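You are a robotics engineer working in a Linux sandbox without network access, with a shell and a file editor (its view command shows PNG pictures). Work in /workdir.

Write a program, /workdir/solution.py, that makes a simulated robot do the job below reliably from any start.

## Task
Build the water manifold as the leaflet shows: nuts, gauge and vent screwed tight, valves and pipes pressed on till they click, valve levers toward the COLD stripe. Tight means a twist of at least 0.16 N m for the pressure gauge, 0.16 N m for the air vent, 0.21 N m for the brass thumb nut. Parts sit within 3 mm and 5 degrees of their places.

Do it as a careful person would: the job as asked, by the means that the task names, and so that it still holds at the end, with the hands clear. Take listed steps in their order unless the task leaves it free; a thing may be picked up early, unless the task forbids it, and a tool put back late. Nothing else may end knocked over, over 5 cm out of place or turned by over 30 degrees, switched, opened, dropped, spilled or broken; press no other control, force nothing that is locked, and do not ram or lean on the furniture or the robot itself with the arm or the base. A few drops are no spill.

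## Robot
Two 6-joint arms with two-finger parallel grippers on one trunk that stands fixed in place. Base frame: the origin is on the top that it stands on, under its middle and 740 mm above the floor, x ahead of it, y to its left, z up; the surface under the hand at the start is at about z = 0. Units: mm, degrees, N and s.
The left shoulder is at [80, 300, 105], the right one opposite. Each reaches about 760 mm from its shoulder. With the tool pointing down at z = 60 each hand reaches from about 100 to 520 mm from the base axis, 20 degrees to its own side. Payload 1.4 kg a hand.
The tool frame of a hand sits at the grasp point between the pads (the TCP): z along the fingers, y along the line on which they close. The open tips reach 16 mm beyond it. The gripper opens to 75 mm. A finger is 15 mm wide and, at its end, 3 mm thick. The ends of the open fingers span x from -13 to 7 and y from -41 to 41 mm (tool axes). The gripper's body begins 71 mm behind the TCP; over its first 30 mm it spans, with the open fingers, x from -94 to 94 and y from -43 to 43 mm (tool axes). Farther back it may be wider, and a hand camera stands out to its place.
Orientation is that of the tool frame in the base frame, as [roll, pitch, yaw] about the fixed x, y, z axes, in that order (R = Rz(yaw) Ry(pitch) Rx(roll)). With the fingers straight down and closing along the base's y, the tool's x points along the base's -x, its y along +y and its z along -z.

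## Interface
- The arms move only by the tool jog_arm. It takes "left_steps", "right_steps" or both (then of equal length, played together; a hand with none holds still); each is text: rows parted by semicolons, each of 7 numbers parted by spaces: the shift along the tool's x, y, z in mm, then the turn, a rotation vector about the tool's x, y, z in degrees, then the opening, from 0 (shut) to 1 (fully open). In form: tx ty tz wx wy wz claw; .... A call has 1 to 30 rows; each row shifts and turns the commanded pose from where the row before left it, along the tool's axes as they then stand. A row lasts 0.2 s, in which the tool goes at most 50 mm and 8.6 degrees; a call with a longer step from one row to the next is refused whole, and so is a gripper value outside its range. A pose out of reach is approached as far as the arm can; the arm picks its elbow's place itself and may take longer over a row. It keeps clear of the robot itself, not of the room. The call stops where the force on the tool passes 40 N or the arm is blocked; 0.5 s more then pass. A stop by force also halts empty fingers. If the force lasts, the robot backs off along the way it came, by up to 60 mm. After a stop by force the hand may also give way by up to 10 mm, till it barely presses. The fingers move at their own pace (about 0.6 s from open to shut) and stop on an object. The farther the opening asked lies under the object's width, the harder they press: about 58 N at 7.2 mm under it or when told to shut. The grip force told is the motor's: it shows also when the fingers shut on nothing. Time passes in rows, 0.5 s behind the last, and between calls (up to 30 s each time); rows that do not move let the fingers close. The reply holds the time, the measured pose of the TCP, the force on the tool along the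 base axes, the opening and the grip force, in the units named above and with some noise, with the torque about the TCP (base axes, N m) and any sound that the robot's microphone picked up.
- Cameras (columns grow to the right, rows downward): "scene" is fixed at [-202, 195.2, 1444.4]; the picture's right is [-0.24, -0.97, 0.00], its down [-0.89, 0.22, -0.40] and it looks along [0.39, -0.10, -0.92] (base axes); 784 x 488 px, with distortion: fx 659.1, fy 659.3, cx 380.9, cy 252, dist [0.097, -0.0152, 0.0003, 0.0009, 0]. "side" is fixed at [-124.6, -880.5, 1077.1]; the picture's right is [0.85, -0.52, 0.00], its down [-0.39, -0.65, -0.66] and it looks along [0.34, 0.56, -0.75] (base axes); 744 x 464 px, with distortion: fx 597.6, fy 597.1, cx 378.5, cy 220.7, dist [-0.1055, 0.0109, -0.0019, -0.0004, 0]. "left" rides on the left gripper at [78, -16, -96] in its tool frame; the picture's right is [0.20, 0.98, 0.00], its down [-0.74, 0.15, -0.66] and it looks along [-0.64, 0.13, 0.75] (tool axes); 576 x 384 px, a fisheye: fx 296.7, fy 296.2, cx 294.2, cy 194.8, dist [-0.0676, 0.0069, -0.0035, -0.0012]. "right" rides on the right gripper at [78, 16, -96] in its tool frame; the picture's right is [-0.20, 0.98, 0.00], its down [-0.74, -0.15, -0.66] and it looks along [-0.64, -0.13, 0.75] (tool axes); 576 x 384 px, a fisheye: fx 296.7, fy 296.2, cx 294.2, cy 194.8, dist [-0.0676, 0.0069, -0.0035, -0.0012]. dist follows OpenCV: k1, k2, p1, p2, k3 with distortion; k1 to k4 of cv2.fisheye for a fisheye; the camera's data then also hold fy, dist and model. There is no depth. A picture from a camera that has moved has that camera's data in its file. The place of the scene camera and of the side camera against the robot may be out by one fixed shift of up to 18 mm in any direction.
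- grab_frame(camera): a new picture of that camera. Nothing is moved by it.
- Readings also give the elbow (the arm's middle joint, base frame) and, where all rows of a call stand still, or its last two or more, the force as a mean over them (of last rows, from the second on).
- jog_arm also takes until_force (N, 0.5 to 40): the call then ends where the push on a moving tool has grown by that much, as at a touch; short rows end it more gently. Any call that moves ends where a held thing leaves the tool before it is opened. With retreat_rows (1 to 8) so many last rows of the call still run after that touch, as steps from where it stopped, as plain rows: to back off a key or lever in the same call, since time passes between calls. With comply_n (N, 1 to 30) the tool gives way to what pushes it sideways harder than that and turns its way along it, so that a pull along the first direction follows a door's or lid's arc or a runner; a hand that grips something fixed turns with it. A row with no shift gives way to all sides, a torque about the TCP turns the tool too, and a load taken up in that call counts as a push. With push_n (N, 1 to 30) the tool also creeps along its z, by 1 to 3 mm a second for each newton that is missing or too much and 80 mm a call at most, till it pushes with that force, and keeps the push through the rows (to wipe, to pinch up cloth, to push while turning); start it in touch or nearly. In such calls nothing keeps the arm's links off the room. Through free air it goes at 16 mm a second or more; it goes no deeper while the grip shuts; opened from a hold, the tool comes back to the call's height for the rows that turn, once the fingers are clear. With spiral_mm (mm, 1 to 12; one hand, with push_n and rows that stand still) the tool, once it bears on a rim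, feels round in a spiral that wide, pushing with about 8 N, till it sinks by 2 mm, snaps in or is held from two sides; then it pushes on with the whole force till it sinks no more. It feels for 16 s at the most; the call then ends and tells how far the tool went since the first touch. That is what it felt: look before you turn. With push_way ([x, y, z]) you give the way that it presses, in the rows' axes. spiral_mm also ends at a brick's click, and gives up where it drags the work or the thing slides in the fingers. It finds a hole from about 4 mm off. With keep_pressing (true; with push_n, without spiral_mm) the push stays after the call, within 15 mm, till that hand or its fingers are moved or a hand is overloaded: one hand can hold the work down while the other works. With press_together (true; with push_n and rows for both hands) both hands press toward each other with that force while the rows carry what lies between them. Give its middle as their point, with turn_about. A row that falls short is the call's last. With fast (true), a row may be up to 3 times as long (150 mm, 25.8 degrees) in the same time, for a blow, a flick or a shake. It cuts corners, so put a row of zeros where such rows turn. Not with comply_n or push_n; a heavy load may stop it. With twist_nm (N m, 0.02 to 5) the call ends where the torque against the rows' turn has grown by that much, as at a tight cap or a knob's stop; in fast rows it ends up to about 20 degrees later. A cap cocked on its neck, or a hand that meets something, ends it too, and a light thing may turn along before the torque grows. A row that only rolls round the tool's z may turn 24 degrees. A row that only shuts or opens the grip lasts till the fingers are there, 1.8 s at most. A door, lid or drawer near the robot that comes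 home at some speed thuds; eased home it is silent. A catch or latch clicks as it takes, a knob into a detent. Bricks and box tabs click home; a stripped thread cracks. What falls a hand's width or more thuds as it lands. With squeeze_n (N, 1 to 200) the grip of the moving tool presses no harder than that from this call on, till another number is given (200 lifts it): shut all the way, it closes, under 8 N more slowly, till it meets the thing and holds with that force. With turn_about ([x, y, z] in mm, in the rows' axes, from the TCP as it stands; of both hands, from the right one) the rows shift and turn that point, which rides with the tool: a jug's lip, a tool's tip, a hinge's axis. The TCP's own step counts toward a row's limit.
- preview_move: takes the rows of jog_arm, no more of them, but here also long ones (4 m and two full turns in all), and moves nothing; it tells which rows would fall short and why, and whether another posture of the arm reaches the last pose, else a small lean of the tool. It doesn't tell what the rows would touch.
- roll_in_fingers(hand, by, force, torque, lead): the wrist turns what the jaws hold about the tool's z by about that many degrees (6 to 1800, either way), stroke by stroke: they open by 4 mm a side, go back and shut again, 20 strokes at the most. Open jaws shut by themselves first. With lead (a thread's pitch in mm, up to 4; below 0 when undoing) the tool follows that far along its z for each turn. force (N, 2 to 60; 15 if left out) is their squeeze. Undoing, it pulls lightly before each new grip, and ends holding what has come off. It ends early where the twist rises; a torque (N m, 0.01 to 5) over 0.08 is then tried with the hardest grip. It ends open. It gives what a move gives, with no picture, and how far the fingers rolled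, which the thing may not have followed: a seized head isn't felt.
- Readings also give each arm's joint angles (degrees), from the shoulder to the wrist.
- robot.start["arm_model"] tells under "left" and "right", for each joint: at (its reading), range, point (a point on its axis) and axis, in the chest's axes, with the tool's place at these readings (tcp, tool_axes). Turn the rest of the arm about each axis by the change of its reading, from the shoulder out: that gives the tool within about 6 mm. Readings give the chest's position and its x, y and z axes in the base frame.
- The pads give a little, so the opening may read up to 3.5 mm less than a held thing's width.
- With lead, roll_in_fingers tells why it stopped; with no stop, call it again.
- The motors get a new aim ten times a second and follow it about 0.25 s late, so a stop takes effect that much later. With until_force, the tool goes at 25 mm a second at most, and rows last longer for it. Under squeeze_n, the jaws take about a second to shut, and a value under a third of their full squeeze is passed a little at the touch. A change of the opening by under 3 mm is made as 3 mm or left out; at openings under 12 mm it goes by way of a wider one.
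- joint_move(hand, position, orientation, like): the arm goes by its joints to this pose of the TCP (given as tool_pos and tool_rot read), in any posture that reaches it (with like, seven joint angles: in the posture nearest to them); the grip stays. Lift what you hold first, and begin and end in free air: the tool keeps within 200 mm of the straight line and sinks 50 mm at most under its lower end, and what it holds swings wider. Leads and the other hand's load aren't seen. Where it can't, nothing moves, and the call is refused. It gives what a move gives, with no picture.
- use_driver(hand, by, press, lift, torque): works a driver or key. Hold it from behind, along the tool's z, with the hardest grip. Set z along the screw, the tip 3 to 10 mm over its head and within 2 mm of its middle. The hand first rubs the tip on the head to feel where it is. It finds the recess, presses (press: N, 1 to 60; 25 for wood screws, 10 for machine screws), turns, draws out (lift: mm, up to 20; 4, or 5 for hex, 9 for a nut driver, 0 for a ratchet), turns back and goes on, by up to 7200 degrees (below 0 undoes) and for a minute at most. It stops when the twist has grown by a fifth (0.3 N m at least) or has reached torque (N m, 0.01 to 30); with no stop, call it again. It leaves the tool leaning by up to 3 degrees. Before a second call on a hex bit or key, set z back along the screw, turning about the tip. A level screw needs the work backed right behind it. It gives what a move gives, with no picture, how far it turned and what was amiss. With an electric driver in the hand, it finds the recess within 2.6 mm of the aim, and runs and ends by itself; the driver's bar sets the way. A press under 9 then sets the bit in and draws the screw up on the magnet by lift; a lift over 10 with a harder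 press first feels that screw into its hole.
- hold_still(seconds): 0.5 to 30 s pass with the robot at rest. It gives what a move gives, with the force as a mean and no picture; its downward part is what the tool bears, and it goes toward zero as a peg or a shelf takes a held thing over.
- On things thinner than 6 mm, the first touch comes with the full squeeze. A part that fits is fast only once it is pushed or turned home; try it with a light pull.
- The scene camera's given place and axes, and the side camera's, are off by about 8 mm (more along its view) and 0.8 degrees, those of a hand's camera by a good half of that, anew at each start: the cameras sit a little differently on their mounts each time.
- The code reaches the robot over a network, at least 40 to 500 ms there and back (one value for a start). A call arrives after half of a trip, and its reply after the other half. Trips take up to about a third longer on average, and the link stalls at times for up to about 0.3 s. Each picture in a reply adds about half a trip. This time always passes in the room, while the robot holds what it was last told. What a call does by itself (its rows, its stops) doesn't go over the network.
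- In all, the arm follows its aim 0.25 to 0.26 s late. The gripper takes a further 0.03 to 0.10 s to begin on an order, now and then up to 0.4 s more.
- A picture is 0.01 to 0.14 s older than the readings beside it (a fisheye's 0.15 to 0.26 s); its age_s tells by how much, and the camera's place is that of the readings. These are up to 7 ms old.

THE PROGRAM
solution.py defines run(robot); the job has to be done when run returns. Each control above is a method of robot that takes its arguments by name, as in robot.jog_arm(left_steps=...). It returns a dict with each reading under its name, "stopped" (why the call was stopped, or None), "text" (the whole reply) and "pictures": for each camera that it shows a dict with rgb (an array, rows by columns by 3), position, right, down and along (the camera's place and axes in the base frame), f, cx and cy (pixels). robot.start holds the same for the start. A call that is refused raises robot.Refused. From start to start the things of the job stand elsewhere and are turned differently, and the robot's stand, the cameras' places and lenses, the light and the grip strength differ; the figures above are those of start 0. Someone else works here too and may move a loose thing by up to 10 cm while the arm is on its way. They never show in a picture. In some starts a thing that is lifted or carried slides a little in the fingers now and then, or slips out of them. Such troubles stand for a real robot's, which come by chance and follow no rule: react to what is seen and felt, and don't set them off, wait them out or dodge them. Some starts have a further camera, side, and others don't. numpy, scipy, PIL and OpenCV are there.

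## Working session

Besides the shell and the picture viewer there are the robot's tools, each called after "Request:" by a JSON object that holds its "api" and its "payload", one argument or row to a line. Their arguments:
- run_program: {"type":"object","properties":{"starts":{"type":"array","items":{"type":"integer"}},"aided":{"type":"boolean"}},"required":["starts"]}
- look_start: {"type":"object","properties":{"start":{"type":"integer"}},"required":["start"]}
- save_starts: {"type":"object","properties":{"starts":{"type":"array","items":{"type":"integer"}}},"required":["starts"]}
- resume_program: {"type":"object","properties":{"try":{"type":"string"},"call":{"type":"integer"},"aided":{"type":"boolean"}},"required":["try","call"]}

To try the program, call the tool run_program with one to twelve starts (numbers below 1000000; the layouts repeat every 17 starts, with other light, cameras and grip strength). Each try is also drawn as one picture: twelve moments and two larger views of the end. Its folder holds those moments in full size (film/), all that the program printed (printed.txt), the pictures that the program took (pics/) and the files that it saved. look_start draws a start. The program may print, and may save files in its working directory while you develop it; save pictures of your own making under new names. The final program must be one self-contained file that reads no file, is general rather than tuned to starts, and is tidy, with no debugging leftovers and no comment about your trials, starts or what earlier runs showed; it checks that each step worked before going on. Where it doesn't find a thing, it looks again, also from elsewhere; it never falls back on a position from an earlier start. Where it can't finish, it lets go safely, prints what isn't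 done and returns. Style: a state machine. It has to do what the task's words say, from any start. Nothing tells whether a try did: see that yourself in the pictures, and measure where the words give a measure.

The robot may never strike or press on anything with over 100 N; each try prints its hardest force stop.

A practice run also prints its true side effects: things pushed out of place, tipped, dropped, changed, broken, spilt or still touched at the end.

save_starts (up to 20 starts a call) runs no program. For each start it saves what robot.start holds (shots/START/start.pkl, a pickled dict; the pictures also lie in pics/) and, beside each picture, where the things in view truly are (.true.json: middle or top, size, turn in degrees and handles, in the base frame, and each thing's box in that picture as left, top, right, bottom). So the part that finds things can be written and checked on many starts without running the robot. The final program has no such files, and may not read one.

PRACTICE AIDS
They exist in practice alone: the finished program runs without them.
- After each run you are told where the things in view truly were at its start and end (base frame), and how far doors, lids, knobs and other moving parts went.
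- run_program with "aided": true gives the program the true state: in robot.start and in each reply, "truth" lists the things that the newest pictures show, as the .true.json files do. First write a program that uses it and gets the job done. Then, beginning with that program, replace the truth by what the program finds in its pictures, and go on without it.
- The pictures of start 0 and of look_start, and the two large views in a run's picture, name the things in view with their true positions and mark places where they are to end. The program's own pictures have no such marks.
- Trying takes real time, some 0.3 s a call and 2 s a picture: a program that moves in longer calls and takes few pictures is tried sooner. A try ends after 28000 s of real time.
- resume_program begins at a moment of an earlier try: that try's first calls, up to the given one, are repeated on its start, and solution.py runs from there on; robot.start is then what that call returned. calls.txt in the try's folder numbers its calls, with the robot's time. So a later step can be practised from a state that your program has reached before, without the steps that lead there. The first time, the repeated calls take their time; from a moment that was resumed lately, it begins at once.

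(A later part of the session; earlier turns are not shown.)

```bash
cd /workdir; cat src/12_machine.py
```

```text
# ------------------------------------------------------------------------- the state machine

MOST_SETBACKS, MOST_ROBOT_SECONDS, MOST_REAL_SECONDS = 24, 4300.0, 25000.0
KNOWN_FLOOR, MOST_SKEW, MOST_MISSES, MOST_DRAGS = 48.0, 2.4, 3, 4
EASY_RANGE, GRIP_RANGE = 560.0, 635.0


class State(enum.Enum):
    RISE = "take the hands up"
    CHART = "chart the table with the fixed camera"
    SURVEY = "find the plate"
    CALIBRATE = "look at the plate from all round, to learn where the arms and cameras truly are"
    CHOOSE = "choose the next step of the leaflet and a part for it"
    SEARCH = "look where missing parts may lie"
    INSPECT = "look closely at the chosen part"
    DRAG = "draw the chosen part nearer, if it lies too far for a grip"
    PICK = "take the chosen part"
    CARRY = "take the held part toward its seat, or to a stop on the table for another grip"
    ENTER = "bring the held part onto its seat"
    CHECK = "see that the part is on its seat"
    FASTEN = "screw or press a placed part home"
    ALIGN = "turn a valve's lever to where it belongs"
    RELOCATE = "find the plate again"
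    RECOVER = "take stock after a setback"
    FINISH = "put down what is held, take the hands away and tell what is not done"
    END = "nothing more to do"


class Job:
    """Each state is run by the method of its name, which returns the next state."""

    def __init__(self, robot):
        self.robot, self.crew, self.began = robot, Fitter(robot), time.monotonic()
        self.bench = self.crew.bench
        self.troubles = (Setback, robot.Refused, ValueError, IndexError, cv2.error)
        self.step = self.part = self.route = self.stroke = self.groping = self.attempt = self.calibration = None
        self.overviews, self.shots, self.inspected = [], [], set()
        self.shown_plate, self.charted = None, False
        self.setbacks = self.searches = self.plans = self.picks = self.misses = self.drags = 0

    def run(self):
        state = State.RISE
        while state is not State.END:
            try:
                state = getattr(self, state.name.lower())()
            except self.troubles as trouble:
                print(f"Setback in state {state.name}: {trouble}")
                self.setbacks += 1
                state = State.RELOCATE if isinstance(trouble, Astray) else State.RECOVER
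            if state is not State.END and self.exhausted():
                state = State.FINISH

    def exhausted(self):
        return (self.setbacks > MOST_SETBACKS or time.monotonic() - self.began > MOST_REAL_SECONDS
                or self.crew.busy.reply["time_s"] > MOST_ROBOT_SECONDS)

    def nearest_hands(self, place):
        return sorted(self.crew.hands,
                      key=lambda hand: norm(place - shoulder(hand.side)) - 60 * (hand is self.crew.busy))

    def rise(self):
        crew = self.crew
        self.overviews = [crew.overview(self.robot.start["pictures"]["scene"])]
        for hand in crew.hands:
            hand.follow([hand.q, raised(hand.q, 35), PARKED], lambda postures: True)
        return State.CHART

    def chart(self):
        crew, self.charted = self.crew, True
        self.overviews.append(crew.overview(self.robot.grab_frame(camera="scene")["pictures"]["scene"]))
        for view in self.overviews:
            self.bench.chart.note(view, [], 5.0)
        self.bench.plate = self.shown_plate = spot_plate(self.overviews)
        return State.CHOOSE

    def survey(self):
        hand = self.crew.go_exploring()
        if hand is None:
            return self.search_anew()
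        view = self.crew.look(hand)
        self.bench.chart.note(view, [])
        self.bench.plate = spot_plate([view])
        return State.CHOOSE

    def calibrate(self):
        crew, bench, centre = self.crew, self.bench, self.bench.plate[:3, 3]
        hand, *later = [hand for hand in self.nearest_hands(centre) if not hand.calibrated]
        shots, good = [], 0
        for bearing in np.arange(-90, 151, 60) + 25 * self.setbacks:
            if crew.go_and_face([hand], centre, (260, 340, 450), 25, bearing):
                shots.append((hand, hand.picture(), hand.q, hand.slack))
        hand.find_mount([shot[1] for shot in shots])
        if later:
            bench.plate = spot_plate(crew.view_of(*shot) for shot in shots[::2])
            if bench.plate is None:
                raise Setback("the plate is not where it seemed to be")
            self.calibration = Calibration(crew.hands, bench.plate)
        for shot in shots:
            view = crew.view_of(*shot)
            found = fit_plate(view, PLATE.solids, self.calibration.plate)
            good += found.score > 0.66 and self.calibration.update(hand, *shot[2:], view, found)
        if good < 2 and self.setbacks < 2:
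            raise Setback(f"the {hand.name} camera does not make out the plate")
        bench.plate, hand.calibrated = self.calibration.plate, True
        self.shots += shots
        if not later:
            self.chart_anew()
        return State.CHOOSE

    def chart_anew(self):
        """Goes through all pictures so far again, now that it is known from where they were taken."""
        bench = self.bench
        bench.chart = Chart()
        for view in self.overviews:
            if self.shown_plate is not None and gap(self.shown_plate, bench.plate)[0] < 60:
                view.pose = shift(*(bench.plate - self.shown_plate)[:3, 3]) @ view.pose
            bench.chart.note(view, bench.built(), 5.0)
        for shot in self.shots:
            bench.absorb(self.crew.view_of(*shot), 520)
        self.overviews, self.shots, self.setbacks = [], [], 0

    def choose(self):
        bench, todo = self.bench, [step for step in self.bench.steps if not step.done]
        if not self.charted:
            return State.CHART
        if bench.plate is None:
            return State.SURVEY
        if not all(hand.calibrated for hand in self.crew.hands):
            return State.CALIBRATE
        if not todo:
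            return State.FINISH
        step = min(todo, key=lambda step: (step.panel, not step.placed, step.failures // 3,
                                           step.kind is VENT, -norm((bench.plate @ step.seat)[:2, 3])))
        self.step, self.picks = step, self.picks * (step is self.step)
        if step.placed:
            return State.CHECK if step.fast else State.FASTEN
        self.part = min(bench.parts(step.kind), default=None, key=lambda part: (
            part.failures // 2, not bench.on_plate(part), shoulder_range(part.centre) - 200 * part.quality))
        if self.crew.floor > KNOWN_FLOOR and any(bench.lacking(other.kind, SURE) > 0 for other in todo):
            return State.SEARCH
        self.crew.floor = KNOWN_FLOOR
        return State.SEARCH if bench.lacking(step.kind) > 0 else self.fetch()

    def fetch(self):
        part = self.part
        return State.PICK if part.quality >= SURE and part.kind.radius < 100 and not part.failures else State.INSPECT

    def search(self):
        bench, hand = self.bench, self.crew.go_exploring()
        if hand is not None:
            bench.absorb(self.crew.look(hand), 560)
            return State.CHOOSE
        self.crew.floor = KNOWN_FLOOR
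        if self.part is not None and (self.part.quality > 0 or not self.part.failures):
            return self.fetch()
        self.part = next((part for part in bench.loose if part not in self.inspected and part.failures < 2
                          and (part.quality < SURE or bench.lacking(part.kind) < 0)), None)
        return self.search_anew() if self.part is None else State.INSPECT

    def search_anew(self):
        self.searches += 1
        self.bench.chart.interest = 1.0 * in_workspace(CHART)
        if self.step is not None:
            self.bench.dropped.add(self.step.kind)
        return State.CHOOSE if self.searches < 7 else State.FINISH

    def inspect(self):
        crew, bench, part = self.crew, self.bench, self.part
        size = 60 * (part.kind.radius > 100 or part.hole is not None)
        hand = crew.go_and_face(self.nearest_hands(part.centre), part.centre, size + np.array([200, 250, 320, 400]),
                                15 + 12 * (part.failures % 2), 110 * part.failures if part.failures else None)
        if hand is not None and part in bench.absorb(crew.look(hand), 470):
            self.inspected.add(part)
            return State.PICK if part.kind is self.step.kind else State.CHOOSE
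        if part not in bench.loose:
            return State.CHOOSE
        if part.quality >= SURE and part.kind is self.step.kind and self.step.failures > 2:
            self.inspected.add(part)
            return State.PICK
        if part.failures % 3 == 2 and not part.hole:
            bench.lose(part)
        raise Setback(f"the {part.kind.name} is not made out")

    def drag(self):
        self.drags += 1
        self.inspected.discard(self.part)
        self.crew.drag(*self.stroke)
        return State.INSPECT

    def plan_drag(self, part):
        """The hand, the part and the tool poses for drawing a far part nearer, or None."""
        if part.kind not in SMALL_KINDS or shoulder_range(part.centre) < EASY_RANGE or self.drags >= MOST_DRAGS:
            return None
        hand = min(self.crew.hands, key=lambda hand: norm(part.centre - shoulder(hand.side)))
        tools = drag_stroke(self.bench, hand.arm, part)
        return None if tools is None else (hand, part, tools)

    def pick(self):
        crew, bench, part, kind = self.crew, self.bench, self.part, self.part.kind
        bench.find_top(part)
        bench.leeway = 0.0
        self.route = Route(bench, crew.hands, part, self.step, bold=part.failures > 2)
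        self.stroke = self.plan_drag(part)
        too_far = self.stroke and shoulder_range(part.centre) > GRIP_RANGE - 30 * part.failures
        plan = None if too_far else self.route.pick(crew.busy)
        if plan is None and part not in self.inspected:
            return State.INSPECT
        if plan is None and self.stroke:
            return State.DRAG
        if plan is None and kind.radius < 100 and (part.failures > 3 or bench.on_plate(part)):
            plan = self.route.pinch()
        if plan is None:
            raise Setback(f"there is no way to grip the {kind.name}")
        hand, aligned = plan.hand, part.pose @ plan.symmetry
        planned = part.askew(plan.skew) @ plan.symmetry @ plan.hold
        self.attempt = hand, planned
        crew.go_above(hand, hovering(hand.arm, planned, top_of(kind, part.pose)),
                      widest_opening(self.route.terrains[hand], planned, plan.width))
        seen = part in bench.absorb(crew.look(hand), 240)
        if part not in bench.loose:
            return State.CHOOSE
        if not seen and part not in self.inspected:
            return State.INSPECT
        part.turn_toward(aligned, kind.symmetries)
        tool, terrain = part.askew(plan.skew) @ plan.hold, self.route.terrain(hand)
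        cramped = pose_costs(terrain, lifted(tool, np.arange(3.0)), plan.width - np.array([0, 2, 3]), 0.0,
                             draw_of(part) - 3).min() >= NEVER
        if cramped or max(gap(tool, planned)) > (16 if self.plans % 5 < 2 else 30):
            self.inspected.add(part)
            self.plans += 1
            if self.plans % 5 == 0:
                raise Setback(f"no planned grip fits the {kind.name}")
            return State.PICK
        self.picks, self.plans = self.picks + 1, 0
        if self.picks % 8 == 0:
            raise Setback(f"the {kind.name} gets no nearer to its seat")
        self.inspected.discard(part)
        crew.take(part, plan, terrain)
        self.groping, self.attempt, self.misses = None, None, MOST_MISSES * plan.makeshift
        return State.CARRY

    def carry(self):
        crew, hold, step = self.crew, self.crew.hold, self.step
        crew.look(hold.hand)
        unclear = hold.score < 0.3 and self.picks < 3
        stop, symmetry = self.route.put(hold.hand, hold.grasp, hold.width, self.misses < MOST_MISSES and not unclear)
        if symmetry is None:
            crew.let_go()
            raise Setback(f"there is no place to put the {step.kind.name}")
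        hold.grasp = hold.grasp @ inv(symmetry)
        if stop is None:
            return State.ENTER
        self.attempt = hold.hand, hold.tool_for(stop[0])
        crew.set_down(*stop)
        self.attempt = None
        return State.PICK if hold.part.quality >= SURE and not unclear else State.INSPECT

    def enter(self):
        crew, hold, step, joint = self.crew, self.crew.hold, self.step, self.step.joint
        self.misses += 1
        if joint.way == "screw":
            crew.face_thread(step)
        before, tool = hold.grasp, hold.tool_for(self.bench.plate @ step.seat)
        self.attempt = hold.hand, tool
        crew.go_above(hold.hand, leaned(hold.hand.arm, shift(z=joint.entry + 6) @ tool))
        view = crew.look(hold.hand)
        seat, (slid, swung) = crew.sight_seat(view, step), gap(before, hold.grasp)
        if slid > 4 or swung > 6:
            self.groping = self.attempt = None
            return State.CARRY
        if self.groping is None or slid > 1.5:
            self.groping = Groping(joint.play, seat[:3, 3] - view.eye)
        for _ in range(4):
            felt = crew.peck(joint, seat, self.groping)
            if felt is not None:
                if {"lay": crew.lay, "press": crew.press, "screw": crew.screw_on}[joint.way](step, felt):
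                    step.placed, self.attempt = True, None
                    crew.release([step])
                    return State.CHECK
                crew.back_off(joint, hold.tool_for(felt))
        self.attempt = None
        raise Setback(f"the {step.kind.name} does not go onto its seat")

    def check(self):
        bench, step = self.bench, self.step
        sighting, step.skew = self.crew.see_placed(step)
        if sighting.fit.score < (MADE_OUT if sighting.refuted else 0.25):
            step.placed = step.snug = step.fast = False
            step.turned, step.fastenings, self.part = 0.0, 0, None
            bench.drop(step.kind, sighting.centre)
            raise Setback(f"the {step.kind.name} is not on its seat")
        if not step.fast:
            return State.FASTEN
        if abs(step.skew) > MOST_SKEW + 1.5 * (step.fastenings > 2) and step.fastenings < 7:
            return State.ALIGN
        return self.tick_off()

    def fasten(self):
        step = self.step
        skill, tries = (self.crew.screw_down, 8) if step.joint.way == "screw" else (self.crew.thumb, 4)
        step.fastenings += 1
        if step.fastenings > tries:
            return self.tick_off()
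        skill(step)
        return State.CHECK

    def align(self):
        self.step.fastenings += 1
        self.crew.align(self.step)
        return State.CHECK

    def tick_off(self):
        bench, step = self.bench, self.step
        step.done, self.crew.plate_confirmed, self.part = True, False, None
        self.setbacks = self.searches = self.picks = self.drags = 0
        for hand in self.crew.hands:
            hand.arm.wariness = 0.0
        if all(other.placed for other in bench.steps if other.kind is step.kind):
            for surplus in bench.parts(step.kind):
                bench.lose(surplus)
        return State.CHOOSE

    def relocate(self):
        crew, bench, centre = self.crew, self.bench, self.bench.plate[:3, 3]
        hands = [crew.hold.hand] if crew.hold else self.nearest_hands(centre)
        hand = crew.go_and_face(hands, centre, (360, 430, 500), 25, 70 * (self.setbacks - 1))
        if hand is None:
            raise Setback("no camera gets a view of the plate")
        view = crew.look(hand)
        found = max((fit_plate(view, bench.assembly(), T) for T in (bench.plate, spot_plate([view])) if T is not None),
                    key=lambda each: each.score)
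        if found.score < 0.42:
            raise Astray("the plate is not made out")
        bench.plate, crew.plate_confirmed = levelled(found.pose), True
        return State.RECOVER

    def recover(self):
        crew, bench, hold = self.crew, self.bench, self.crew.hold
        for failed in (self.step, self.part):
            if failed is not None:
                failed.failures += 1
        bench.mishaps += [self.attempt] * (self.attempt is not None)
        self.attempt = None
        if hold is not None:
            hold.hand.play([hold.hand.aim], rest=True)
            if not hold.empty:
                self.route = Route(bench, crew.hands, hold.part, self.step)
                return State.CARRY
            bench.drop(hold.part.kind, hold.pose[:3, 3])
            crew.hold, self.picks = None, 0
            hold.hand.carry(0.0, np.zeros(3))
        if crew.busy.opening == 0:
            crew.busy.relax()
            crew.busy.set_opening(opening_for(crew.busy.width, 15))
        return State.CHOOSE

    def finish(self):
        crew = self.crew
        for action in (self.put_away, crew.let_go, *(functools.partial(crew.park, hand) for hand in crew.hands)):
            try:
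                action()
            except self.troubles as trouble:
                print(f"Setback while clearing up: {trouble}")
        undone = [step for step in self.bench.steps if step.flaw]
        for step in undone:
            print(f"Not done: the {step.kind.name} of panel {step.panel} is not {step.flaw}.")
        if not undone:
            print("The manifold is built.")
        return State.END

    def put_away(self):
        hold = self.crew.hold
        if hold is not None and not hold.empty:
            stop, symmetry = self.route.put(hold.hand, hold.grasp, hold.width, seat_allowed=False)
            if stop is not None:
                hold.grasp = hold.grasp @ inv(symmetry)
                self.crew.set_down(*stop)


def run(robot):
    Job(robot).run()
```

```bash
cd /workdir; cat src/11_joints.py
```

```text
# ------------------------------------------------------------------------- making the joints

OFFSETS = grid(*[np.arange(-6, 6.1, 0.5)] * 2)
PRESSES, THUMB_PRESSES = (22.0, 29.0, 36.0), (26.0, 34.0, 50.0)
MADE_OUT = 0.45
LONGEST_STROKE, TRIAL_STROKE, RUNNING_TWIST, ALIGN_LOSS = 205.0, 56.0, 0.3, 1.5


class Groping:
    """Where a hole may lie about the place at which it was seen, given where a part has not gone in."""

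    def __init__(self, play, sight):
        along = OFFSETS @ unit(sight[:2])
        spread = (along / 1.5) ** 2 + (norm(OFFSETS) ** 2 - along ** 2) / 1.1 ** 2
        self.play, self.chances = play, (1 + spread / 4) ** -3.0

    def best(self):
        return OFFSETS[(sigmoid((self.play - norm(OFFSETS[:, None] - OFFSETS)) / 0.45) @ self.chances).argmax()]

    def missed(self, offset):
        self.chances *= 1 - 0.85 * sigmoid((self.play - norm(OFFSETS - offset)) / 0.35)


class Fitter(Crew):
    """A crew that can bring parts onto their seats and make them fast."""

    def sight_seat(self, view, step):
        """A step's seat as a close view has it, which is what counts for the hand that took the view."""
        bench = self.bench
        found = fit(view, bench.assembly([step]), bench.plate, belief(bench.plate, (3, 3, 1.5), (0.3, 0.3, 0.8)),
                    [part.body for part in bench.loose], (12, 7, 4, 2, 2))
        if found.score < 0.36:
            if not self.plate_confirmed:
                raise Astray("the plate is not where it was")
            return bench.plate @ step.seat
        bench.plate = levelled(bench.plate @ twist(0.4 * untwist(inv(bench.plate) @ found.pose)))
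        if step.carrier is None:
            return found.pose @ step.seat
        kind, carrier = step.carrier.kind, found.pose @ step.carrier.seat
        prior = belief(carrier, (0.5, 0.5, 0.15), (0.1, 0.1, 2.0 if kind.radius < 50 else 0.15))
        rest = [(bench.assembly([step, step.carrier]), found.pose)]
        refined = fit(view, kind.solids, carrier, prior, rest, (5, 3, 2))
        return (refined.pose if refined.score > 0.4 else carrier) @ inv(step.carrier.seat) @ step.seat

    def sight_placed(self, step):
        """What the busy hand's camera makes of a placed part, and how far its lever is turned if it has one."""
        view, kind = self.look(self.busy), step.kind
        pose, evidence = self.sight_seat(view, step) @ shift(z=step.rise), Evidence(view)
        fits = [fit(view, kind.solids, T, belief(T, (1.5, 1.5, 3.0), (1.0, 1.0, 4.0)), self.bench.bodies([step]),
                    (8, 5, 3, 2)) for T in pose @ turn("z", LEVER_YAWS[::10] if step.levered else [0])]
        sighting = max((Sighting(evidence, kind, found) for found in fits), key=lambda each: each.worth)
        if not step.levered:
            return sighting, 0.0
        straight = sighting.pose @ turn("z", -untwist(inv(pose) @ sighting.pose)[5])
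        return sighting, lever_turn(view, kind, straight, [(self.bench.assembly([step]), straight @ inv(step.seat))])

    def see_placed(self, step):
        """The best sighting of a placed part and the turn of its lever, from more sides if it shows poorly.

        That turn shows best from the lever's front.
        """
        seat, hands = self.bench.plate @ step.seat, [self.busy, self.other(self.busy)]

        def suits(eyes):
            x, y = apply(inv(seat), eyes).T[:2]
            return (-y > np.maximum(1.3 * np.abs(x), 45)) | (not (step.levered and step.fast))

        def look_from(bearing):
            return self.go_and_face(hands, apply(seat, step.kind.middle), (200, 170, 250), 25, bearing, suits)

        if not suits((self.busy.tool @ self.busy.mount)[:3, 3]):
            look_from(None)
        looks = [self.sight_placed(step)]
        for bearing in (0, 90, -90):
            if looks[-1][0].fit.score < MADE_OUT and look_from(bearing):
                looks.append(self.sight_placed(step))
        return max(looks, key=lambda look: look[0].fit.score)

    def foot(self, seat):
        """Where the held part's foot is, from its seat along the world's axes."""
        return (self.hold.pose - seat)[:3, 3]

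    def peck(self, joint, seat, groping):
        """Tries once to lower the held part onto its seat. Returns the seat as felt, or None."""
        hand, offset = self.hold.hand, groping.best()
        tool = shift(*offset) @ self.hold.tool_for(seat)
        hand.settle(shift(z=joint.entry + 3) @ tool, 1.2)
        hand.glide(shift(z=joint.probe) @ tool, 3.5)
        foot = self.foot(seat)
        groping.missed(foot[:2])
        if foot[2] < joint.caught and norm(foot[:2] - offset) < joint.play + 4:
            return shift(*foot[:2]) @ seat
        self.back_off(joint, tool)
        return None

    def back_off(self, joint, tool):
        self.hold.hand.glide(leaned(self.hold.hand.arm, shift(z=joint.entry + 8) @ tool), 6)

    def lay(self, step, seat):
        """Lowers a part that is in its guides all the way. Tells whether it stays on its seat."""
        self.hold.hand.glide(shift(z=-2) @ self.hold.tool_for(seat @ shift(step.joint.bias)), 5)
        step.fast = self.foot(seat)[2] < 8
        return step.fast

    def bear_down(self, hand, point, forces, slipped):
        """Presses harder and harder at a point of the tool until something clicks, and tells whether it did."""
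        clicks, last = hand.clicks, 4.0
        for force in forces:
            stopped = hand.exert(-UP * np.linspace(last, force, 5)[1:, None], point)
            last = force
            if stopped or hand.clicks > clicks or slipped():
                break
        if not stopped:
            hand.exert(-UP * np.linspace(last, 0, 3)[1:, None], point)
        return hand.clicks > clicks

    def press(self, step, seat):
        """Presses the held part home, or leaves that to the fingertips if the hand leans too much for it.

        A valve that slides all the way and does not click is upside down.
        """
        hold, hand, clicks = self.hold, self.hold.hand, self.hold.hand.clicks
        hand.glide(shift(z=1) @ hold.tool_for(seat), 4)
        step.fast, slack = hand.clicks > clicks, self.foot(seat)[2] < 3.5 and not step.kind.round
        if step.fast or tilt_of(hand.tool) > 26:
            return True
        point = apply(hold.grasp, step.kind.middle * UP)
        step.fast = self.bear_down(hand, point, PRESSES, lambda: self.foot(seat)[2] < -11)
        if slack and not step.fast:
            self.back_off(step.joint, hold.tool_for(seat))
            hold.grasp = hold.grasp @ step.kind.over
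            hold.part.turn_by(step.kind.over)
            raise Setback(f"the {step.kind.name} is upside down")
        step.snug = not step.fast and not step.kind.round and self.withstands_pull()
        return True

    def withstands_pull(self):
        """Whether the held part stays down under a light pull."""
        hand = self.hold.hand
        before = hand.tool
        hand.glide(leaned(hand.arm, shift(z=6.5) @ before), 3)
        return hand.tool[2, 3] - before[2, 3] <= 3.8

    def face_thread(self, step):
        """Turns the held part's frame to where the longest first stroke begins."""
        hold, seat = self.hold, self.bench.plate @ step.seat @ shift(z=step.rise)
        start, span = longest_arc(self.terrain(hold.hand), seat, inv(hold.grasp), hold.width,
                                  top_of(step.kind, seat), step.joint.entry + 6 - step.rise)
        hold.grasp, hold.span = hold.grasp @ turn("z", -start), np.clip(span, 10, LONGEST_STROKE)

    def screw_on(self, step, seat):
        """Gives the held part its first turn, and tells by a light pull whether the thread has taken it."""
        hold, hand = self.hold, self.hold.hand
        turns = np.linspace(0, hold.span, int(hold.span / 8) + 2)
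        hand.sweep(hold.tool_for(shift(z=step.rise) @ seat @ turn("z", -turns)), 3.0)
        before = hand.tool
        if hold.span > 140 and not self.withstands_pull():
            hand.glide(leaned(hand.arm, shift(z=step.joint.entry + 8 - step.rise) @ before), 6)
            raise Setback(f"the thread has not taken the {step.kind.name}")
        step.turned = hold.span
        return True

    def face_step(self, hand, step, above, opening):
        """Goes above a placed part with empty fingers, and returns its seat as seen from there."""
        self.go_above(hand, above, opening)
        seat = self.sight_seat(self.look(hand), step)
        hand.opening = opening
        return seat

    def come_over(self, step, holds, widths, height, extra_costs, opening=None, yaws=(0,)):
        """Brings empty fingers to a height over the hold that suits a placed part best at all these yaws.

        Returns the hand, its pose for that hold at the first yaw, and the hold.
        """
        tools = self.bench.plate @ step.seat @ turn("z", yaws)[:, None] @ holds
        terrains = [self.terrain(hand, [step]) for hand in self.hands]
        costs = np.array([pose_costs(terrain, lifted(tools, GRIP_SLACK), widths, 0.0, height).max(0) + extra_costs
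                          + 3 * (hand is not self.busy) for hand, terrain in zip(self.hands, terrains)])
        if costs.min() >= NEVER:
            raise Setback(f"no finger gets to the {step.kind.name}")
        k, best = np.unravel_index(costs.argmin(), costs.shape)
        if opening is None:
            opening = min(widest_opening(terrains[k], tool, widths[best]) for tool in tools[:, best])
        seat = self.face_step(self.hands[k], step, shift(z=height) @ tools[0, best], opening)
        tool = seat @ turn("z", yaws[0]) @ holds[best]
        self.hands[k].settle(shift(z=height) @ tool, 1.5)
        return self.hands[k], tool, holds[best]

    def thumb(self, step):
        """Presses a placed part home from above with the fingertips, which stay apart over a valve's bore.

        A part that has withstood a pull and does not click now either has clicked home unheard.
        """
        yaw, tilt = grid(range(0, 360, 15), (0, 8, 16, 24, 32)).T
        holds = shift(z=step.kind.top) @ turn("z", yaw) @ turn("y", 180 - tilt) @ shift(*-FINGERTIP)
        height, opening = step.joint.entry + 4, 0 if step.kind.round else 14
        hand, tool, _ = self.come_over(step, holds, opening, height, tilt / 6, opening)
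        clicks = hand.clicks
        hand.glide(tool, 4)
        step.fast = hand.clicks > clicks or self.bear_down(hand, FINGERTIP, THUMB_PRESSES, lambda: False)
        step.fast |= step.snug and step.fastenings > 1
        hand.set_opening(0)
        hand.glide(shift(z=height) @ tool, 8, rest=True)
        hand.set_opening(opening_for(30, WIDE_GAP))

    def align(self, step):
        """Turns a valve on its stub until its lever points straight at the cold stripe."""
        kind = step.kind
        yaws = np.linspace(step.skew, -np.sign(step.skew) * ALIGN_LOSS, 6 + int(abs(step.skew) / 8))
        costs = np.where(tilt_of(kind.grips) < 21, 2 * (kind.widths - kind.widths[0]), NEVER)
        hand, tool, hold = self.come_over(step, kind.grips, kind.widths, 34.0, costs, yaws=yaws)
        opening = hand.opening
        try:
            if not hand.glide(tool):
                hand.set_opening(0)
                start, centre = hand.tool, apply(hand.tool @ inv(hold), 44 * UP)
                hand.sweep(np.array([turned_about(centre, (yaw - step.skew) * UP) @ start for yaw in yaws]))
        finally:
            self.withdraw(hand, opening, hovering(hand.arm, hand.tool, top_of(kind, self.bench.plate @ step.seat)))

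    def best_strokes(self, step):
        """The hand and the hold that turn a placed part the farthest at a stroke, and that arc.

        It counts for much that the joints keep well off their limits. After two attempts the other hand is favoured.
        """
        kind, seat, options = step.kind, self.bench.plate @ step.seat @ shift(z=GRIP_SLACK), []
        top, favour = top_of(kind, seat) + step.rise, 10 if step.fastenings < 3 else -30
        for hand in self.hands:
            terrain = self.terrain(hand, [step])
            for (hold, width), room in itertools.product(zip(kind.grips, kind.widths), (0.0, 5.0)):
                if tilt_of(hold) < 21:
                    start, span = longest_arc(terrain, seat, hold, width, top, step.rise, room)
                    span = min(span, LONGEST_STROKE)
                    merit = span + 9 * room - 4 * tilt_of(hold) + favour * (hand is self.busy)
                    options += [(merit, hand, turn("z", start) @ hold, width, span)] * bool(span >= 30)
        if not options:
            raise Setback(f"no hand can turn the {kind.name}")
        return max(options, key=lambda option: option[0])[1:]

    def screw_down(self, step):
        """Runs a placed part down its thread, stroke by stroke, until it withstands the twist time and again.

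        The reckoned torque is noisy, so a stall counts for less while the thread has not had its full turns.
        Fingers that go on for long after those are slipping on a tight part.
        """
        hand, hold, width, span = self.best_strokes(step)
        terrain, joint = self.terrain(hand, [step]), step.joint

        def tools(seat, turns):
            return shift(z=step.rise) @ seat @ turn("z", -turns) @ hold

        def above(tool):
            return hovering(hand.arm, tool, top_of(step.kind, seat) + step.rise)

        seat, stalls = self.bench.plate @ step.seat, 0
        opening = min(widest_opening(terrain, lifted(tool, GRIP_SLACK), width)
                      for tool in tools(seat, np.linspace(0, span, 24)))
        seen = self.face_step(hand, step, above(tools(seat, 0.0)), opening)
        seat = shift(z=1) @ seen
        hand.settle(above(tools(seat, 0.0)), 1.8)
        try:
            hand.glide(tools(seat, 0.0))
            for _ in range(int(max(joint.degrees - step.turned, 0) / span) + 26):
                arc = min(span, joint.degrees - 25 - step.turned)
                trial = stalls > 0 or arc < 30
                angles = np.linspace(0, min(span, TRIAL_STROKE), 28) if trial else np.linspace(0, arc, int(arc / 8) + 2)
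                twist_nm = joint.twist if trial else RUNNING_TWIST
                reached, stalled = self.stroke(hand, tools(seat, angles), twist_nm, trial)
                if abs(hand.width - width) > 5:
                    raise Setback(f"the {step.kind.name} is not between the fingers")
                step.turned, stalls = step.turned + reached, (stalls + 1) * stalled
                beyond, felt = step.turned - joint.degrees, hand.tool @ inv(hold)
                step.fast = beyond > 420 or beyond > -25 and stalls >= 4 or beyond > -400 and stalls >= 8
                if step.fast:
                    break
                drift = np.r_[0.35 * (felt - seat)[:2, 3], 0.5 * (step.rise - (felt - seen)[2, 3])]
                if not stalled and norm(drift[:2]) < 1.4:
                    seat = shift(*np.clip((seat - seen)[:3, 3] + drift, (-4, -4, -2), 4)) @ seen
                hand.opening = opening
                hand.sweep(tools(seat, np.r_[np.linspace(max(reached, 8), 6, int(reached / 15) + 2), 2, 0]), fast=True)
                hand.catch_up(tools(seat, 0.0))
        finally:
            self.withdraw(hand, opening, above(hand.tool))

    @staticmethod
    def stroke(hand, tools, twist_nm, with_care):
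        """Shuts the fingers and turns them through poses. Returns how far they got, and whether they stalled."""
        hand.opening = 0
        if with_care:
            hand.set_opening(0)
        stopped = hand.sweep(tools, 2.0, twist_nm=twist_nm) or ""
        first, middle, now = (heading(T[:3, 1]) for T in (tools[0], tools[len(tools) // 2], hand.tool))
        return max(wrap(first - middle) + wrap(middle - now), 0), "torque" in stopped or "twist" in stopped
```

```bash
cd /workdir; cat runs/024_start382/printed.txt | head -n 20; sed -n 100,145p runs/024_start382/calls.txt | cut -c1-260; echo; cat runs/024_start389/printed.txt; wc -l runs/024_start389/calls.txt; ls runs/024_start389/film
```

```text
Setback in state ENTER: the blue bar does not go onto its seat
Setback in state CARRY: the left arm did not get there: it fell short
Setback in state ENTER: the plate is not where it was
Setback in state RELOCATE: the plate is not made out
Setback in state RELOCATE: the plate is not made out
Setback in state RELOCATE: the plate is not made out
Setback in state RELOCATE: the plate is not made out
Setback in state RELOCATE: the plate is not made out
Setback in state RELOCATE: the plate is not made out
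Setback in state RELOCATE: the plate is not made out
Setback in state RELOCATE: the plate is not made out
Setback in state RELOCATE: the plate is not made out
Setback in state RELOCATE: the plate is not made out
Setback in state RELOCATE: the plate is not made out
Setback in state RELOCATE: the plate is not made out
Setback in state RELOCATE: the plate is not made out
Setback in state RELOCATE: the plate is not made out
Setback in state RELOCATE: the plate is not made out
Setback in state RELOCATE: the plate is not made out
Setback in state RELOCATE: the plate is not made out
100 225.5 s jog_arm
101 226.5 s jog_arm
102 227.5 s jog_arm
103 229.5 s jog_arm
104 235.8 s jog_arm
105 235.9 s grab_frame
106 239.1 s jog_arm
107 239.2 s grab_frame
108 242.7 s jog_arm
109 242.7 s grab_frame
110 245.4 s jog_arm
111 247.2 s jog_arm
112 248.2 s jog_arm
113 250.0 s jog_arm
114 250.1 s grab_frame
115 253.4 s jog_arm
116 253.5 s grab_frame
117 255.7 s jog_arm
118 257.9 s jog_arm
119 259.7 s jog_arm
120 261.1 s jog_arm
121 262.5 s jog_arm
122 264.7 s jog_arm
123 266.9 s jog_arm
124 268.9 s jog_arm
125 269.9 s jog_arm
126 272.1 s jog_arm
127 273.7 s jog_arm
128 274.7 s jog_arm
129 276.9 s jog_arm
130 279.1 s jog_arm
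131 280.6 s jog_arm
132 281.6 s jog_arm
133 282.8 s jog_arm
134 282.9 s grab_frame
135 285.0 s preview_move
136 291.2 s jog_arm
137 292.1 s joint_move
138 293.2 s jog_arm
139 293.4 s grab_frame
140 299.6 s jog_arm
141 299.7 s grab_frame
142 300.1 s preview_move
143 303.2 s jog_arm
144 303.3 s grab_frame
145 304.1 s preview_move

The manifold is built.
965 runs/024_start389/calls.txt
00_0s.png
01_69s.png
02_146s.png
03_248s.png
04_342s.png
05_541s.png
06_743s.png
07_1081s.png
08_1267s.png
09_1570s.png
10_1834s.png
11_2256s.png
```

```bash
cd /workdir; cat src/10_skills.py; cat tools/tr.py | head -n 40
```

```text
# ------------------------------------------------------------------- moving, looking, gripping

SLIDES = np.array([twist([x, 0, z, 0, angle, 0])
                   for x, z, angle in grid(range(-9, 10, 3), range(-6, 16, 3), range(-24, 25, 6))])


@dataclass
class Hold:
    """A part between the fingers of a hand, with its pose in the tool's frame and how well it shows.

    Until it has been seen there, it may also sit in one of the poses maybe.
    """
    hand: Hand
    part: Part
    grasp: np.ndarray
    width: float
    score: float = 1.0
    span: float = 0.0
    maybe: tuple = ()

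    @property
    def pose(self):
        return self.hand.tool @ self.grasp

    @property
    def empty(self):
        return self.hand.width < 0.5 * self.width

    def tool_for(self, pose):
        return pose @ inv(self.grasp)


class Crew:
    """Both hands at the bench. Only one is busy at a time, while the other waits high up."""

    def __init__(self, robot):
        self.robot, self.bench = robot, Bench()
        self.hands = [Hand(robot, name) for name in SIDE]
        self.busy, self.hold, self.floor = self.hands[0], None, 130.0
        self.chance, self.plate_confirmed = np.random.default_rng(0), False

    def other(self, hand):
        return self.hands[hand is self.hands[0]]

    def terrain(self, hand, without=()):
        return Terrain(self.bench.heights(without), hand.arm, self.floor)

    def load(self, hand):
        return apply(self.hold.grasp, self.hold.part.kind.hull) if self.hold and self.hold.hand is hand else None

    def go(self, hand, q, opening=None):
        """Takes an arm to a posture by a free way, where its fingers are to have the given opening.

        An arm that has been waiting is anchored first, since any stop changes the commanded poses of both.
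        """
        if q is not PARKED:
            self.park(self.other(hand))
            if hand is not self.busy:
                hand.anchor()
            self.busy = hand
        terrain, load = self.terrain(hand), self.load(hand)
        if opening is not None and (terrain.admits(hand.q[None], opening, NEAR)[0] or opening < hand.opening):
            hand.opening = opening
        width = round(hand.width) if load is not None else hand.opening
        path = find_path(terrain, hand.q, q, width, load)
        if path is None:
            raise Setback(f"the {hand.name} arm has no free way")
        hand.follow(path, lambda postures: terrain.admits(postures, width, ROOMY, load), 80 if load is None else 42)
        if opening is not None and hand.opening != opening:
            hand.set_opening(opening)

    def park(self, hand):
        if np.abs(hand.q - PARKED).max() > 8:
            self.go(hand, PARKED)

    def go_above(self, hand, tool, opening=None):
        """Goes to just short of a pose that is to be reached with a run-up. Empty fingers open fully if they can."""
        q = hand.joints_for(tool, -1.0) - DOWNWARD * FRICTION_LEAD * RUN_UP[0]
        q = np.clip(q, LIMITS[:, 0] + 1.5, LIMITS[:, 1] - 1.5)
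        if opening is not None and self.terrain(hand).admits(q[None], FULL_OPENING, NEAR)[0]:
            opening = FULL_OPENING
        self.go(hand, q, opening)

    def go_and_face(self, hands, target, distances, steepness, bearing=None, suits=lambda eyes: True):
        """Points the camera of the first of these hands that can at a target, and returns that hand."""
        heights = self.bench.heights()
        for distance, hand in itertools.product(distances, hands):
            q, steep = viewpoints(hand.arm, target, distance)
            load, terrain = self.load(hand), Terrain(heights, hand.arm, self.floor)
            eyes = (hand.arm.frames(q)[-1] @ hand.mount)[:, :3, 3]
            ok = terrain.admits(q, FULL_OPENING, WIDE, load) & (hand.arm.room(q) > 4) & (steep < 62) & suits(eyes)
            if ok.any():
                q, eyes = q[ok], eyes[ok]
                sight = target + unit(eyes - target)[:, None] * np.arange(40, 160, 10)[:, None]
                cost = (8 * np.abs(steep[ok] - steepness) + 0.1 * travel_cost(q, hand.q)
                        + 400 * (heights[cells(sight[..., :2])] > sight[..., 2]).any(1)
                        + 120 * ~terrain.admits(q, FULL_OPENING, ROOMY, load))
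                if bearing is not None:
                    cost += 4 * np.abs(wrap(heading(target - eyes) - heading(target - shoulder(hand.side)) - bearing))
                for posture in q[np.argsort(cost)][:12:4]:
                    if find_path(terrain, hand.q, posture, FULL_OPENING, load) is not None:
                        self.go(hand, posture, FULL_OPENING if load is None else None)
                        return hand
        return None

    def go_exploring(self):
        """Takes a camera to where it sees most of what is of interest. Returns its hand, if there is any such."""
        chart, heights, best = self.bench.chart, self.bench.heights(), (1.2, None, None)
        interest = cv2.blur(chart.interest * (heights[::CHART_STEP, ::CHART_STEP] < 170), (4, 4))[::4, ::4]
        points, weights = CHART[::4, ::4][interest > 0.04], interest[interest > 0.04] ** 1.5
        for hand in self.hands if len(points) else ():
            q = np.vstack([self.chance.uniform([-110, -40, 30, 0, 30, -115], [110, 50, 140, 86, 150, 115], (2500, 6)),
                           viewpoints(hand.arm, points[weights.argmax()], 300)[0][::3]])
            q = q[Terrain(heights, hand.arm, self.floor).admits(q, FULL_OPENING, ROOMY)][-900:]
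            if len(q):
                gains = hand.coverage(q, points) @ weights
                gains /= 1 + travel_cost(q, hand.q) / 3000 + 0.5 * (hand is not self.busy)
                best = max(best, (gains.max(), hand, q[gains.argmax()]), key=lambda option: option[0])
        _, hand, q = best
        if hand is not None:
            chart.interest *= 1 - 0.5 * np.vstack([hand.coverage(q[None], row) for row in CHART])
            self.go(hand, q, FULL_OPENING)
        return hand

    def overview(self, picture):
        """The view of the fixed camera, in which the robot is left out."""
        view = View(picture, given_pose(picture), wood_tone([picture["rgb"]]))
        view.cover = [(STAND, np.eye(4))] + [body for hand in self.hands for body in arm_bodies(hand.side, hand.q)]
        return view

    def view_of(self, hand, picture, q, slack):
        view = hand.view_of(picture, q, slack)
        view.cover += [(STAND, np.eye(4)), *arm_bodies(-hand.side, PARKED)]
        return view

    def look(self, hand):
        """A new view from a hand's camera, in which a part that the hand holds has been found anew."""
        view = self.view_of(hand, hand.picture(), hand.q, hand.slack)
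        if self.load(hand) is not None:
            self.feel(view)
            view.cover.append((self.hold.part.kind.solids, self.hold.pose))
        return view

    def feel(self, view):
        """Measures how the held part sits between the fingers, where it may have slid."""
        hold, kind, tool = self.hold, self.hold.part.kind, self.hold.hand.tool
        if hold.empty:
            raise Setback(f"the {kind.name} has slipped out")
        others = self.bench.bodies()

        def fitted(pose):
            lever = np.eye(6)
            lever[:3, 3:] = np.radians(np.cross(np.eye(3), apply(inv(pose), tool[:3, 3])).T)
            prior = lever.T @ belief(pose, (2.0, 0.6, 2.0), (1.5, 2.0, 1.5 if kind.radius > 50 else 3.0), tool) @ lever
            return fit(view, kind.solids, pose, prior, others, (12, 7, 4, 2, 2))

        found = max((fitted(tool @ grasp) for grasp in (hold.grasp, *hold.maybe)), key=lambda each: each.score)
        if found.score < min(hold.score - 0.08, 0.55):
            poses = tool @ SLIDES @ hold.grasp
            votes = Evidence(view).weigh(kind, poses)[0][:, 0]
            slid = max((fitted(pose) for pose in poses[np.argsort(-votes)[:9:3]]), key=lambda each: each.score)
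            found = slid if slid.score > found.score + 0.08 else found
        hold.grasp, hold.score, hold.maybe = inv(tool) @ found.pose, found.score, ()

    def take(self, part, plan, terrain):
        """From just above a part, goes down, shuts the fingers on it and lifts it."""
        kind, hand, width = part.kind, plan.hand, plan.width
        planned = part.askew(plan.skew) @ plan.hold
        tool, above = shift(z=-part.sunk) @ planned, hovering(hand.arm, planned, top_of(kind, part.pose))
        hand.opening = widest_opening(terrain, planned, width)
        if part.failures % 2 and not plan.makeshift:
            hand.opening = min(hand.opening, opening_for(width, NARROW_GAP + 2))
        hand.settle(above, 2.0)
        stopped = hand.glide(tool) or hand.tool[2, 3] - tool[2, 3] > 3 and hand.glide(tool)
        blocked = bool(stopped) or hand.tool[2, 3] - tool[2, 3] > 5
        off = untwist(inv(hand.tool) @ tool) * [1, 0, 1, 0, 1, 0]
        if not blocked:
            hand.set_opening(0)
        if blocked or not -5 < hand.width - width < 4 + 3 * plan.makeshift:
            part.quality = 0.0
            self.withdraw(hand, widest_opening(terrain, planned, max(width, hand.width * (not blocked))), above)
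            raise Setback(f"the fingers did not get hold of the {kind.name}")
        self.bench.loose.remove(part)
        self.hold = Hold(hand, part, twist(off) @ inv(plan.hold), hand.width)
        self.hold.maybe = (twist(off) @ inv(planned) @ part.pose,) if plan.skew.any() else ()
        hand.carry(kind.weight, apply(self.hold.grasp, kind.middle))
        clear = lifted(tool, draw_of(part)) if part.hole else above
        part.hole, part.handled = None, True
        if hand.glide(clear, 12, rest=True):
            raise Setback(f"the {kind.name} does not come up")

    def drag(self, hand, part, tools):
        """Draws a part along with shut fingers that run through these poses."""
        before, after = leaned(hand.arm, shift(z=top_of(part.kind, part.pose) + 12) @ tools[[0, -1]])
        self.go(hand, hand.joints_for(before, 0.0), 0)
        part.move(shift(*0.85 * (tools[-1] - tools[0])[:3, 3]) @ part.pose, 0.0)
        part.handled = True
        if not hand.glide(tools[0], 6):
            hand.sweep(tools, 2.0)
        hand.glide(after, rest=True)

    def withdraw(self, hand, opening, above):
        """Opens the fingers gently and lifts them clear."""
        hand.relax()
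        hand.set_opening(opening)
        hand.carry(0.0, np.zeros(3))
        hand.glide(above, 10, rest=True)

    def release(self, without=()):
        """Lets go of the held part where it is."""
        hand, kind, width, pose = self.hold.hand, self.hold.part.kind, self.hold.width, self.hold.pose
        self.hold = None
        opening = widest_opening(self.terrain(hand, without), lifted(hand.tool, GRIP_SLACK), width)
        self.withdraw(hand, opening, hovering(hand.arm, hand.tool, top_of(kind, pose)))

    def let_go(self):
        """Lowers a part that is still held onto whatever is under it, and opens the fingers."""
        if self.hold is not None:
            hand, part = self.hold.hand, self.hold.part
            points = apply(self.hold.pose, part.kind.hull)
            fall = (points[:, 2] - self.bench.heights()[cells(points[:, :2])]).min()
            with contextlib.suppress(Setback):
                hand.glide(shift(z=-max(fall, 0)) @ hand.tool, 10)
            part.move(self.hold.pose, 0.0)
            self.bench.loose.append(part)
            self.release([part])

    def set_down(self, pose, rest):
        """Takes the held part to a pose on the table, after a look that the place is free, and lets go."""
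        hold, hand, part = self.hold, self.hold.hand, self.hold.part
        self.go_above(hand, leaned(hand.arm, lifted(hold.tool_for(pose), 12)))
        self.bench.absorb(self.look(hand), 260)
        if grown(self.bench.heights(), 8)[cells(apply(pose, part.kind.hull)[:, :2])].max() > 1:
            raise Setback(f"the place for the {part.kind.name} is not free")
        hand.settle(lifted(hold.tool_for(pose), 7), 4.5)
        hand.glide(lifted(hold.tool_for(pose), -1.5), 4)
        stays = np.allclose(pose, rest)
        part.move(shift(*(hold.pose - pose)[:2, 3]) @ rest, SURE if stays else 0.0)
        self.bench.loose.append(part)
        self.release([part])
import pickle,glob,sys,numpy as np,cv2
from S import *
np.set_printoptions(precision=2,suppress=True,linewidth=190)
def load(n,f='trace'): return pickle.load(open(glob.glob(f'/workdir/runs/{n}')[0]+f'/{f}.pkl','rb'))
def extra(e): return [l for l in (e['text'] or '').split('\n') if l and not l.startswith(('left_','right_','chest','time_s')) and 'joints allow' not in l]
def save(name,rgb): cv2.imwrite(f'/workdir/v/{name}.png',np.ascontiguousarray(rgb[...,::-1]))
def sheet(name,ims,cols=2,s=1.0,labels=None):
    ims=[cv2.resize(i,None,fx=s,fy=s,interpolation=cv2.INTER_CUBIC if s>1 else cv2.INTER_AREA) for i in ims]
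    H=max(i.shape[0] for i in ims); W=max(i.shape[1] for i in ims); out=np.zeros((-(-len(ims)//cols)*H,cols*W,3),np.uint8)
    for k,i in enumerate(ims):
        y,x=k//cols*H,k%cols*W; out[y:y+i.shape[0],x:x+i.shape[1]]=i
        if labels is not None:
            for c,w in(((0,0,0),3),((255,255,0),1)): cv2.putText(out,str(labels[k]),(x+3,y+14),0,.45,c,w)
    save(name,out)
def gam(im): return (255*(im/255.)**.75).astype(np.uint8)
def over(v,bodies,s=2,crop=None,others=()):
    im=cv2.resize(gam(v.rgb),None,fx=s,fy=s,interpolation=cv2.INTER_CUBIC)
    for solids,T in bodies:
        o=trace(v,solids,T,others,2.)
        for p in v.project(apply(T,o.points)):
            x,y=((p+.5)*s-.5).round().astype(int); im[max(y-(s>2),0):y+1,max(x-(s>2),0):x+1]=(0,255,0)
    return im if crop is None else im[max(0,int(crop[1]*s)):int(crop[3]*s),max(0,int(crop[0]*s)):int(crop[2]*s)]
import json
def truth(n): return json.load(open(f'/workdir/shots/{n%17}/pics/000_scene.true.json'))['things']
def start(n): return pickle.load(open(f'/workdir/shots/{n}/start.pkl','rb'))
PAL=np.array([[150,110,60],[190,190,190],[20,20,20],[255,0,0],[0,60,255],[255,220,0],[255,120,0]],np.float32)
def clsimg(v): return (v.chances/255.@PAL).clip(0,255).astype(np.uint8)
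def ortho(v,im,z=0,step=1):
    P=map_places()[::step,::step]; uv=v.project(np.dstack([P,np.full(P.shape[:2],z)])); o=sample(im,uv); o[~v.inside(uv,0)]=0
    return o[::-1,::-1]
def vw(e,dz=0):
    tool=shift(z=dz)@e['tool']; v=View(e['pic'],tool@e['mount'],e['tone']); v.cover=[(gripper_solids(round(e['width'])),tool)]; return v
def desc(s):
    T=s.fit.pose; return f"{s.kind.name} {apply(T,s.kind.middle).round(1).tolist()} tilt {angle_between(T[:3,2],UP):.0f} sh {s.share:.2f} fit {s.fit.score:.2f}"
```

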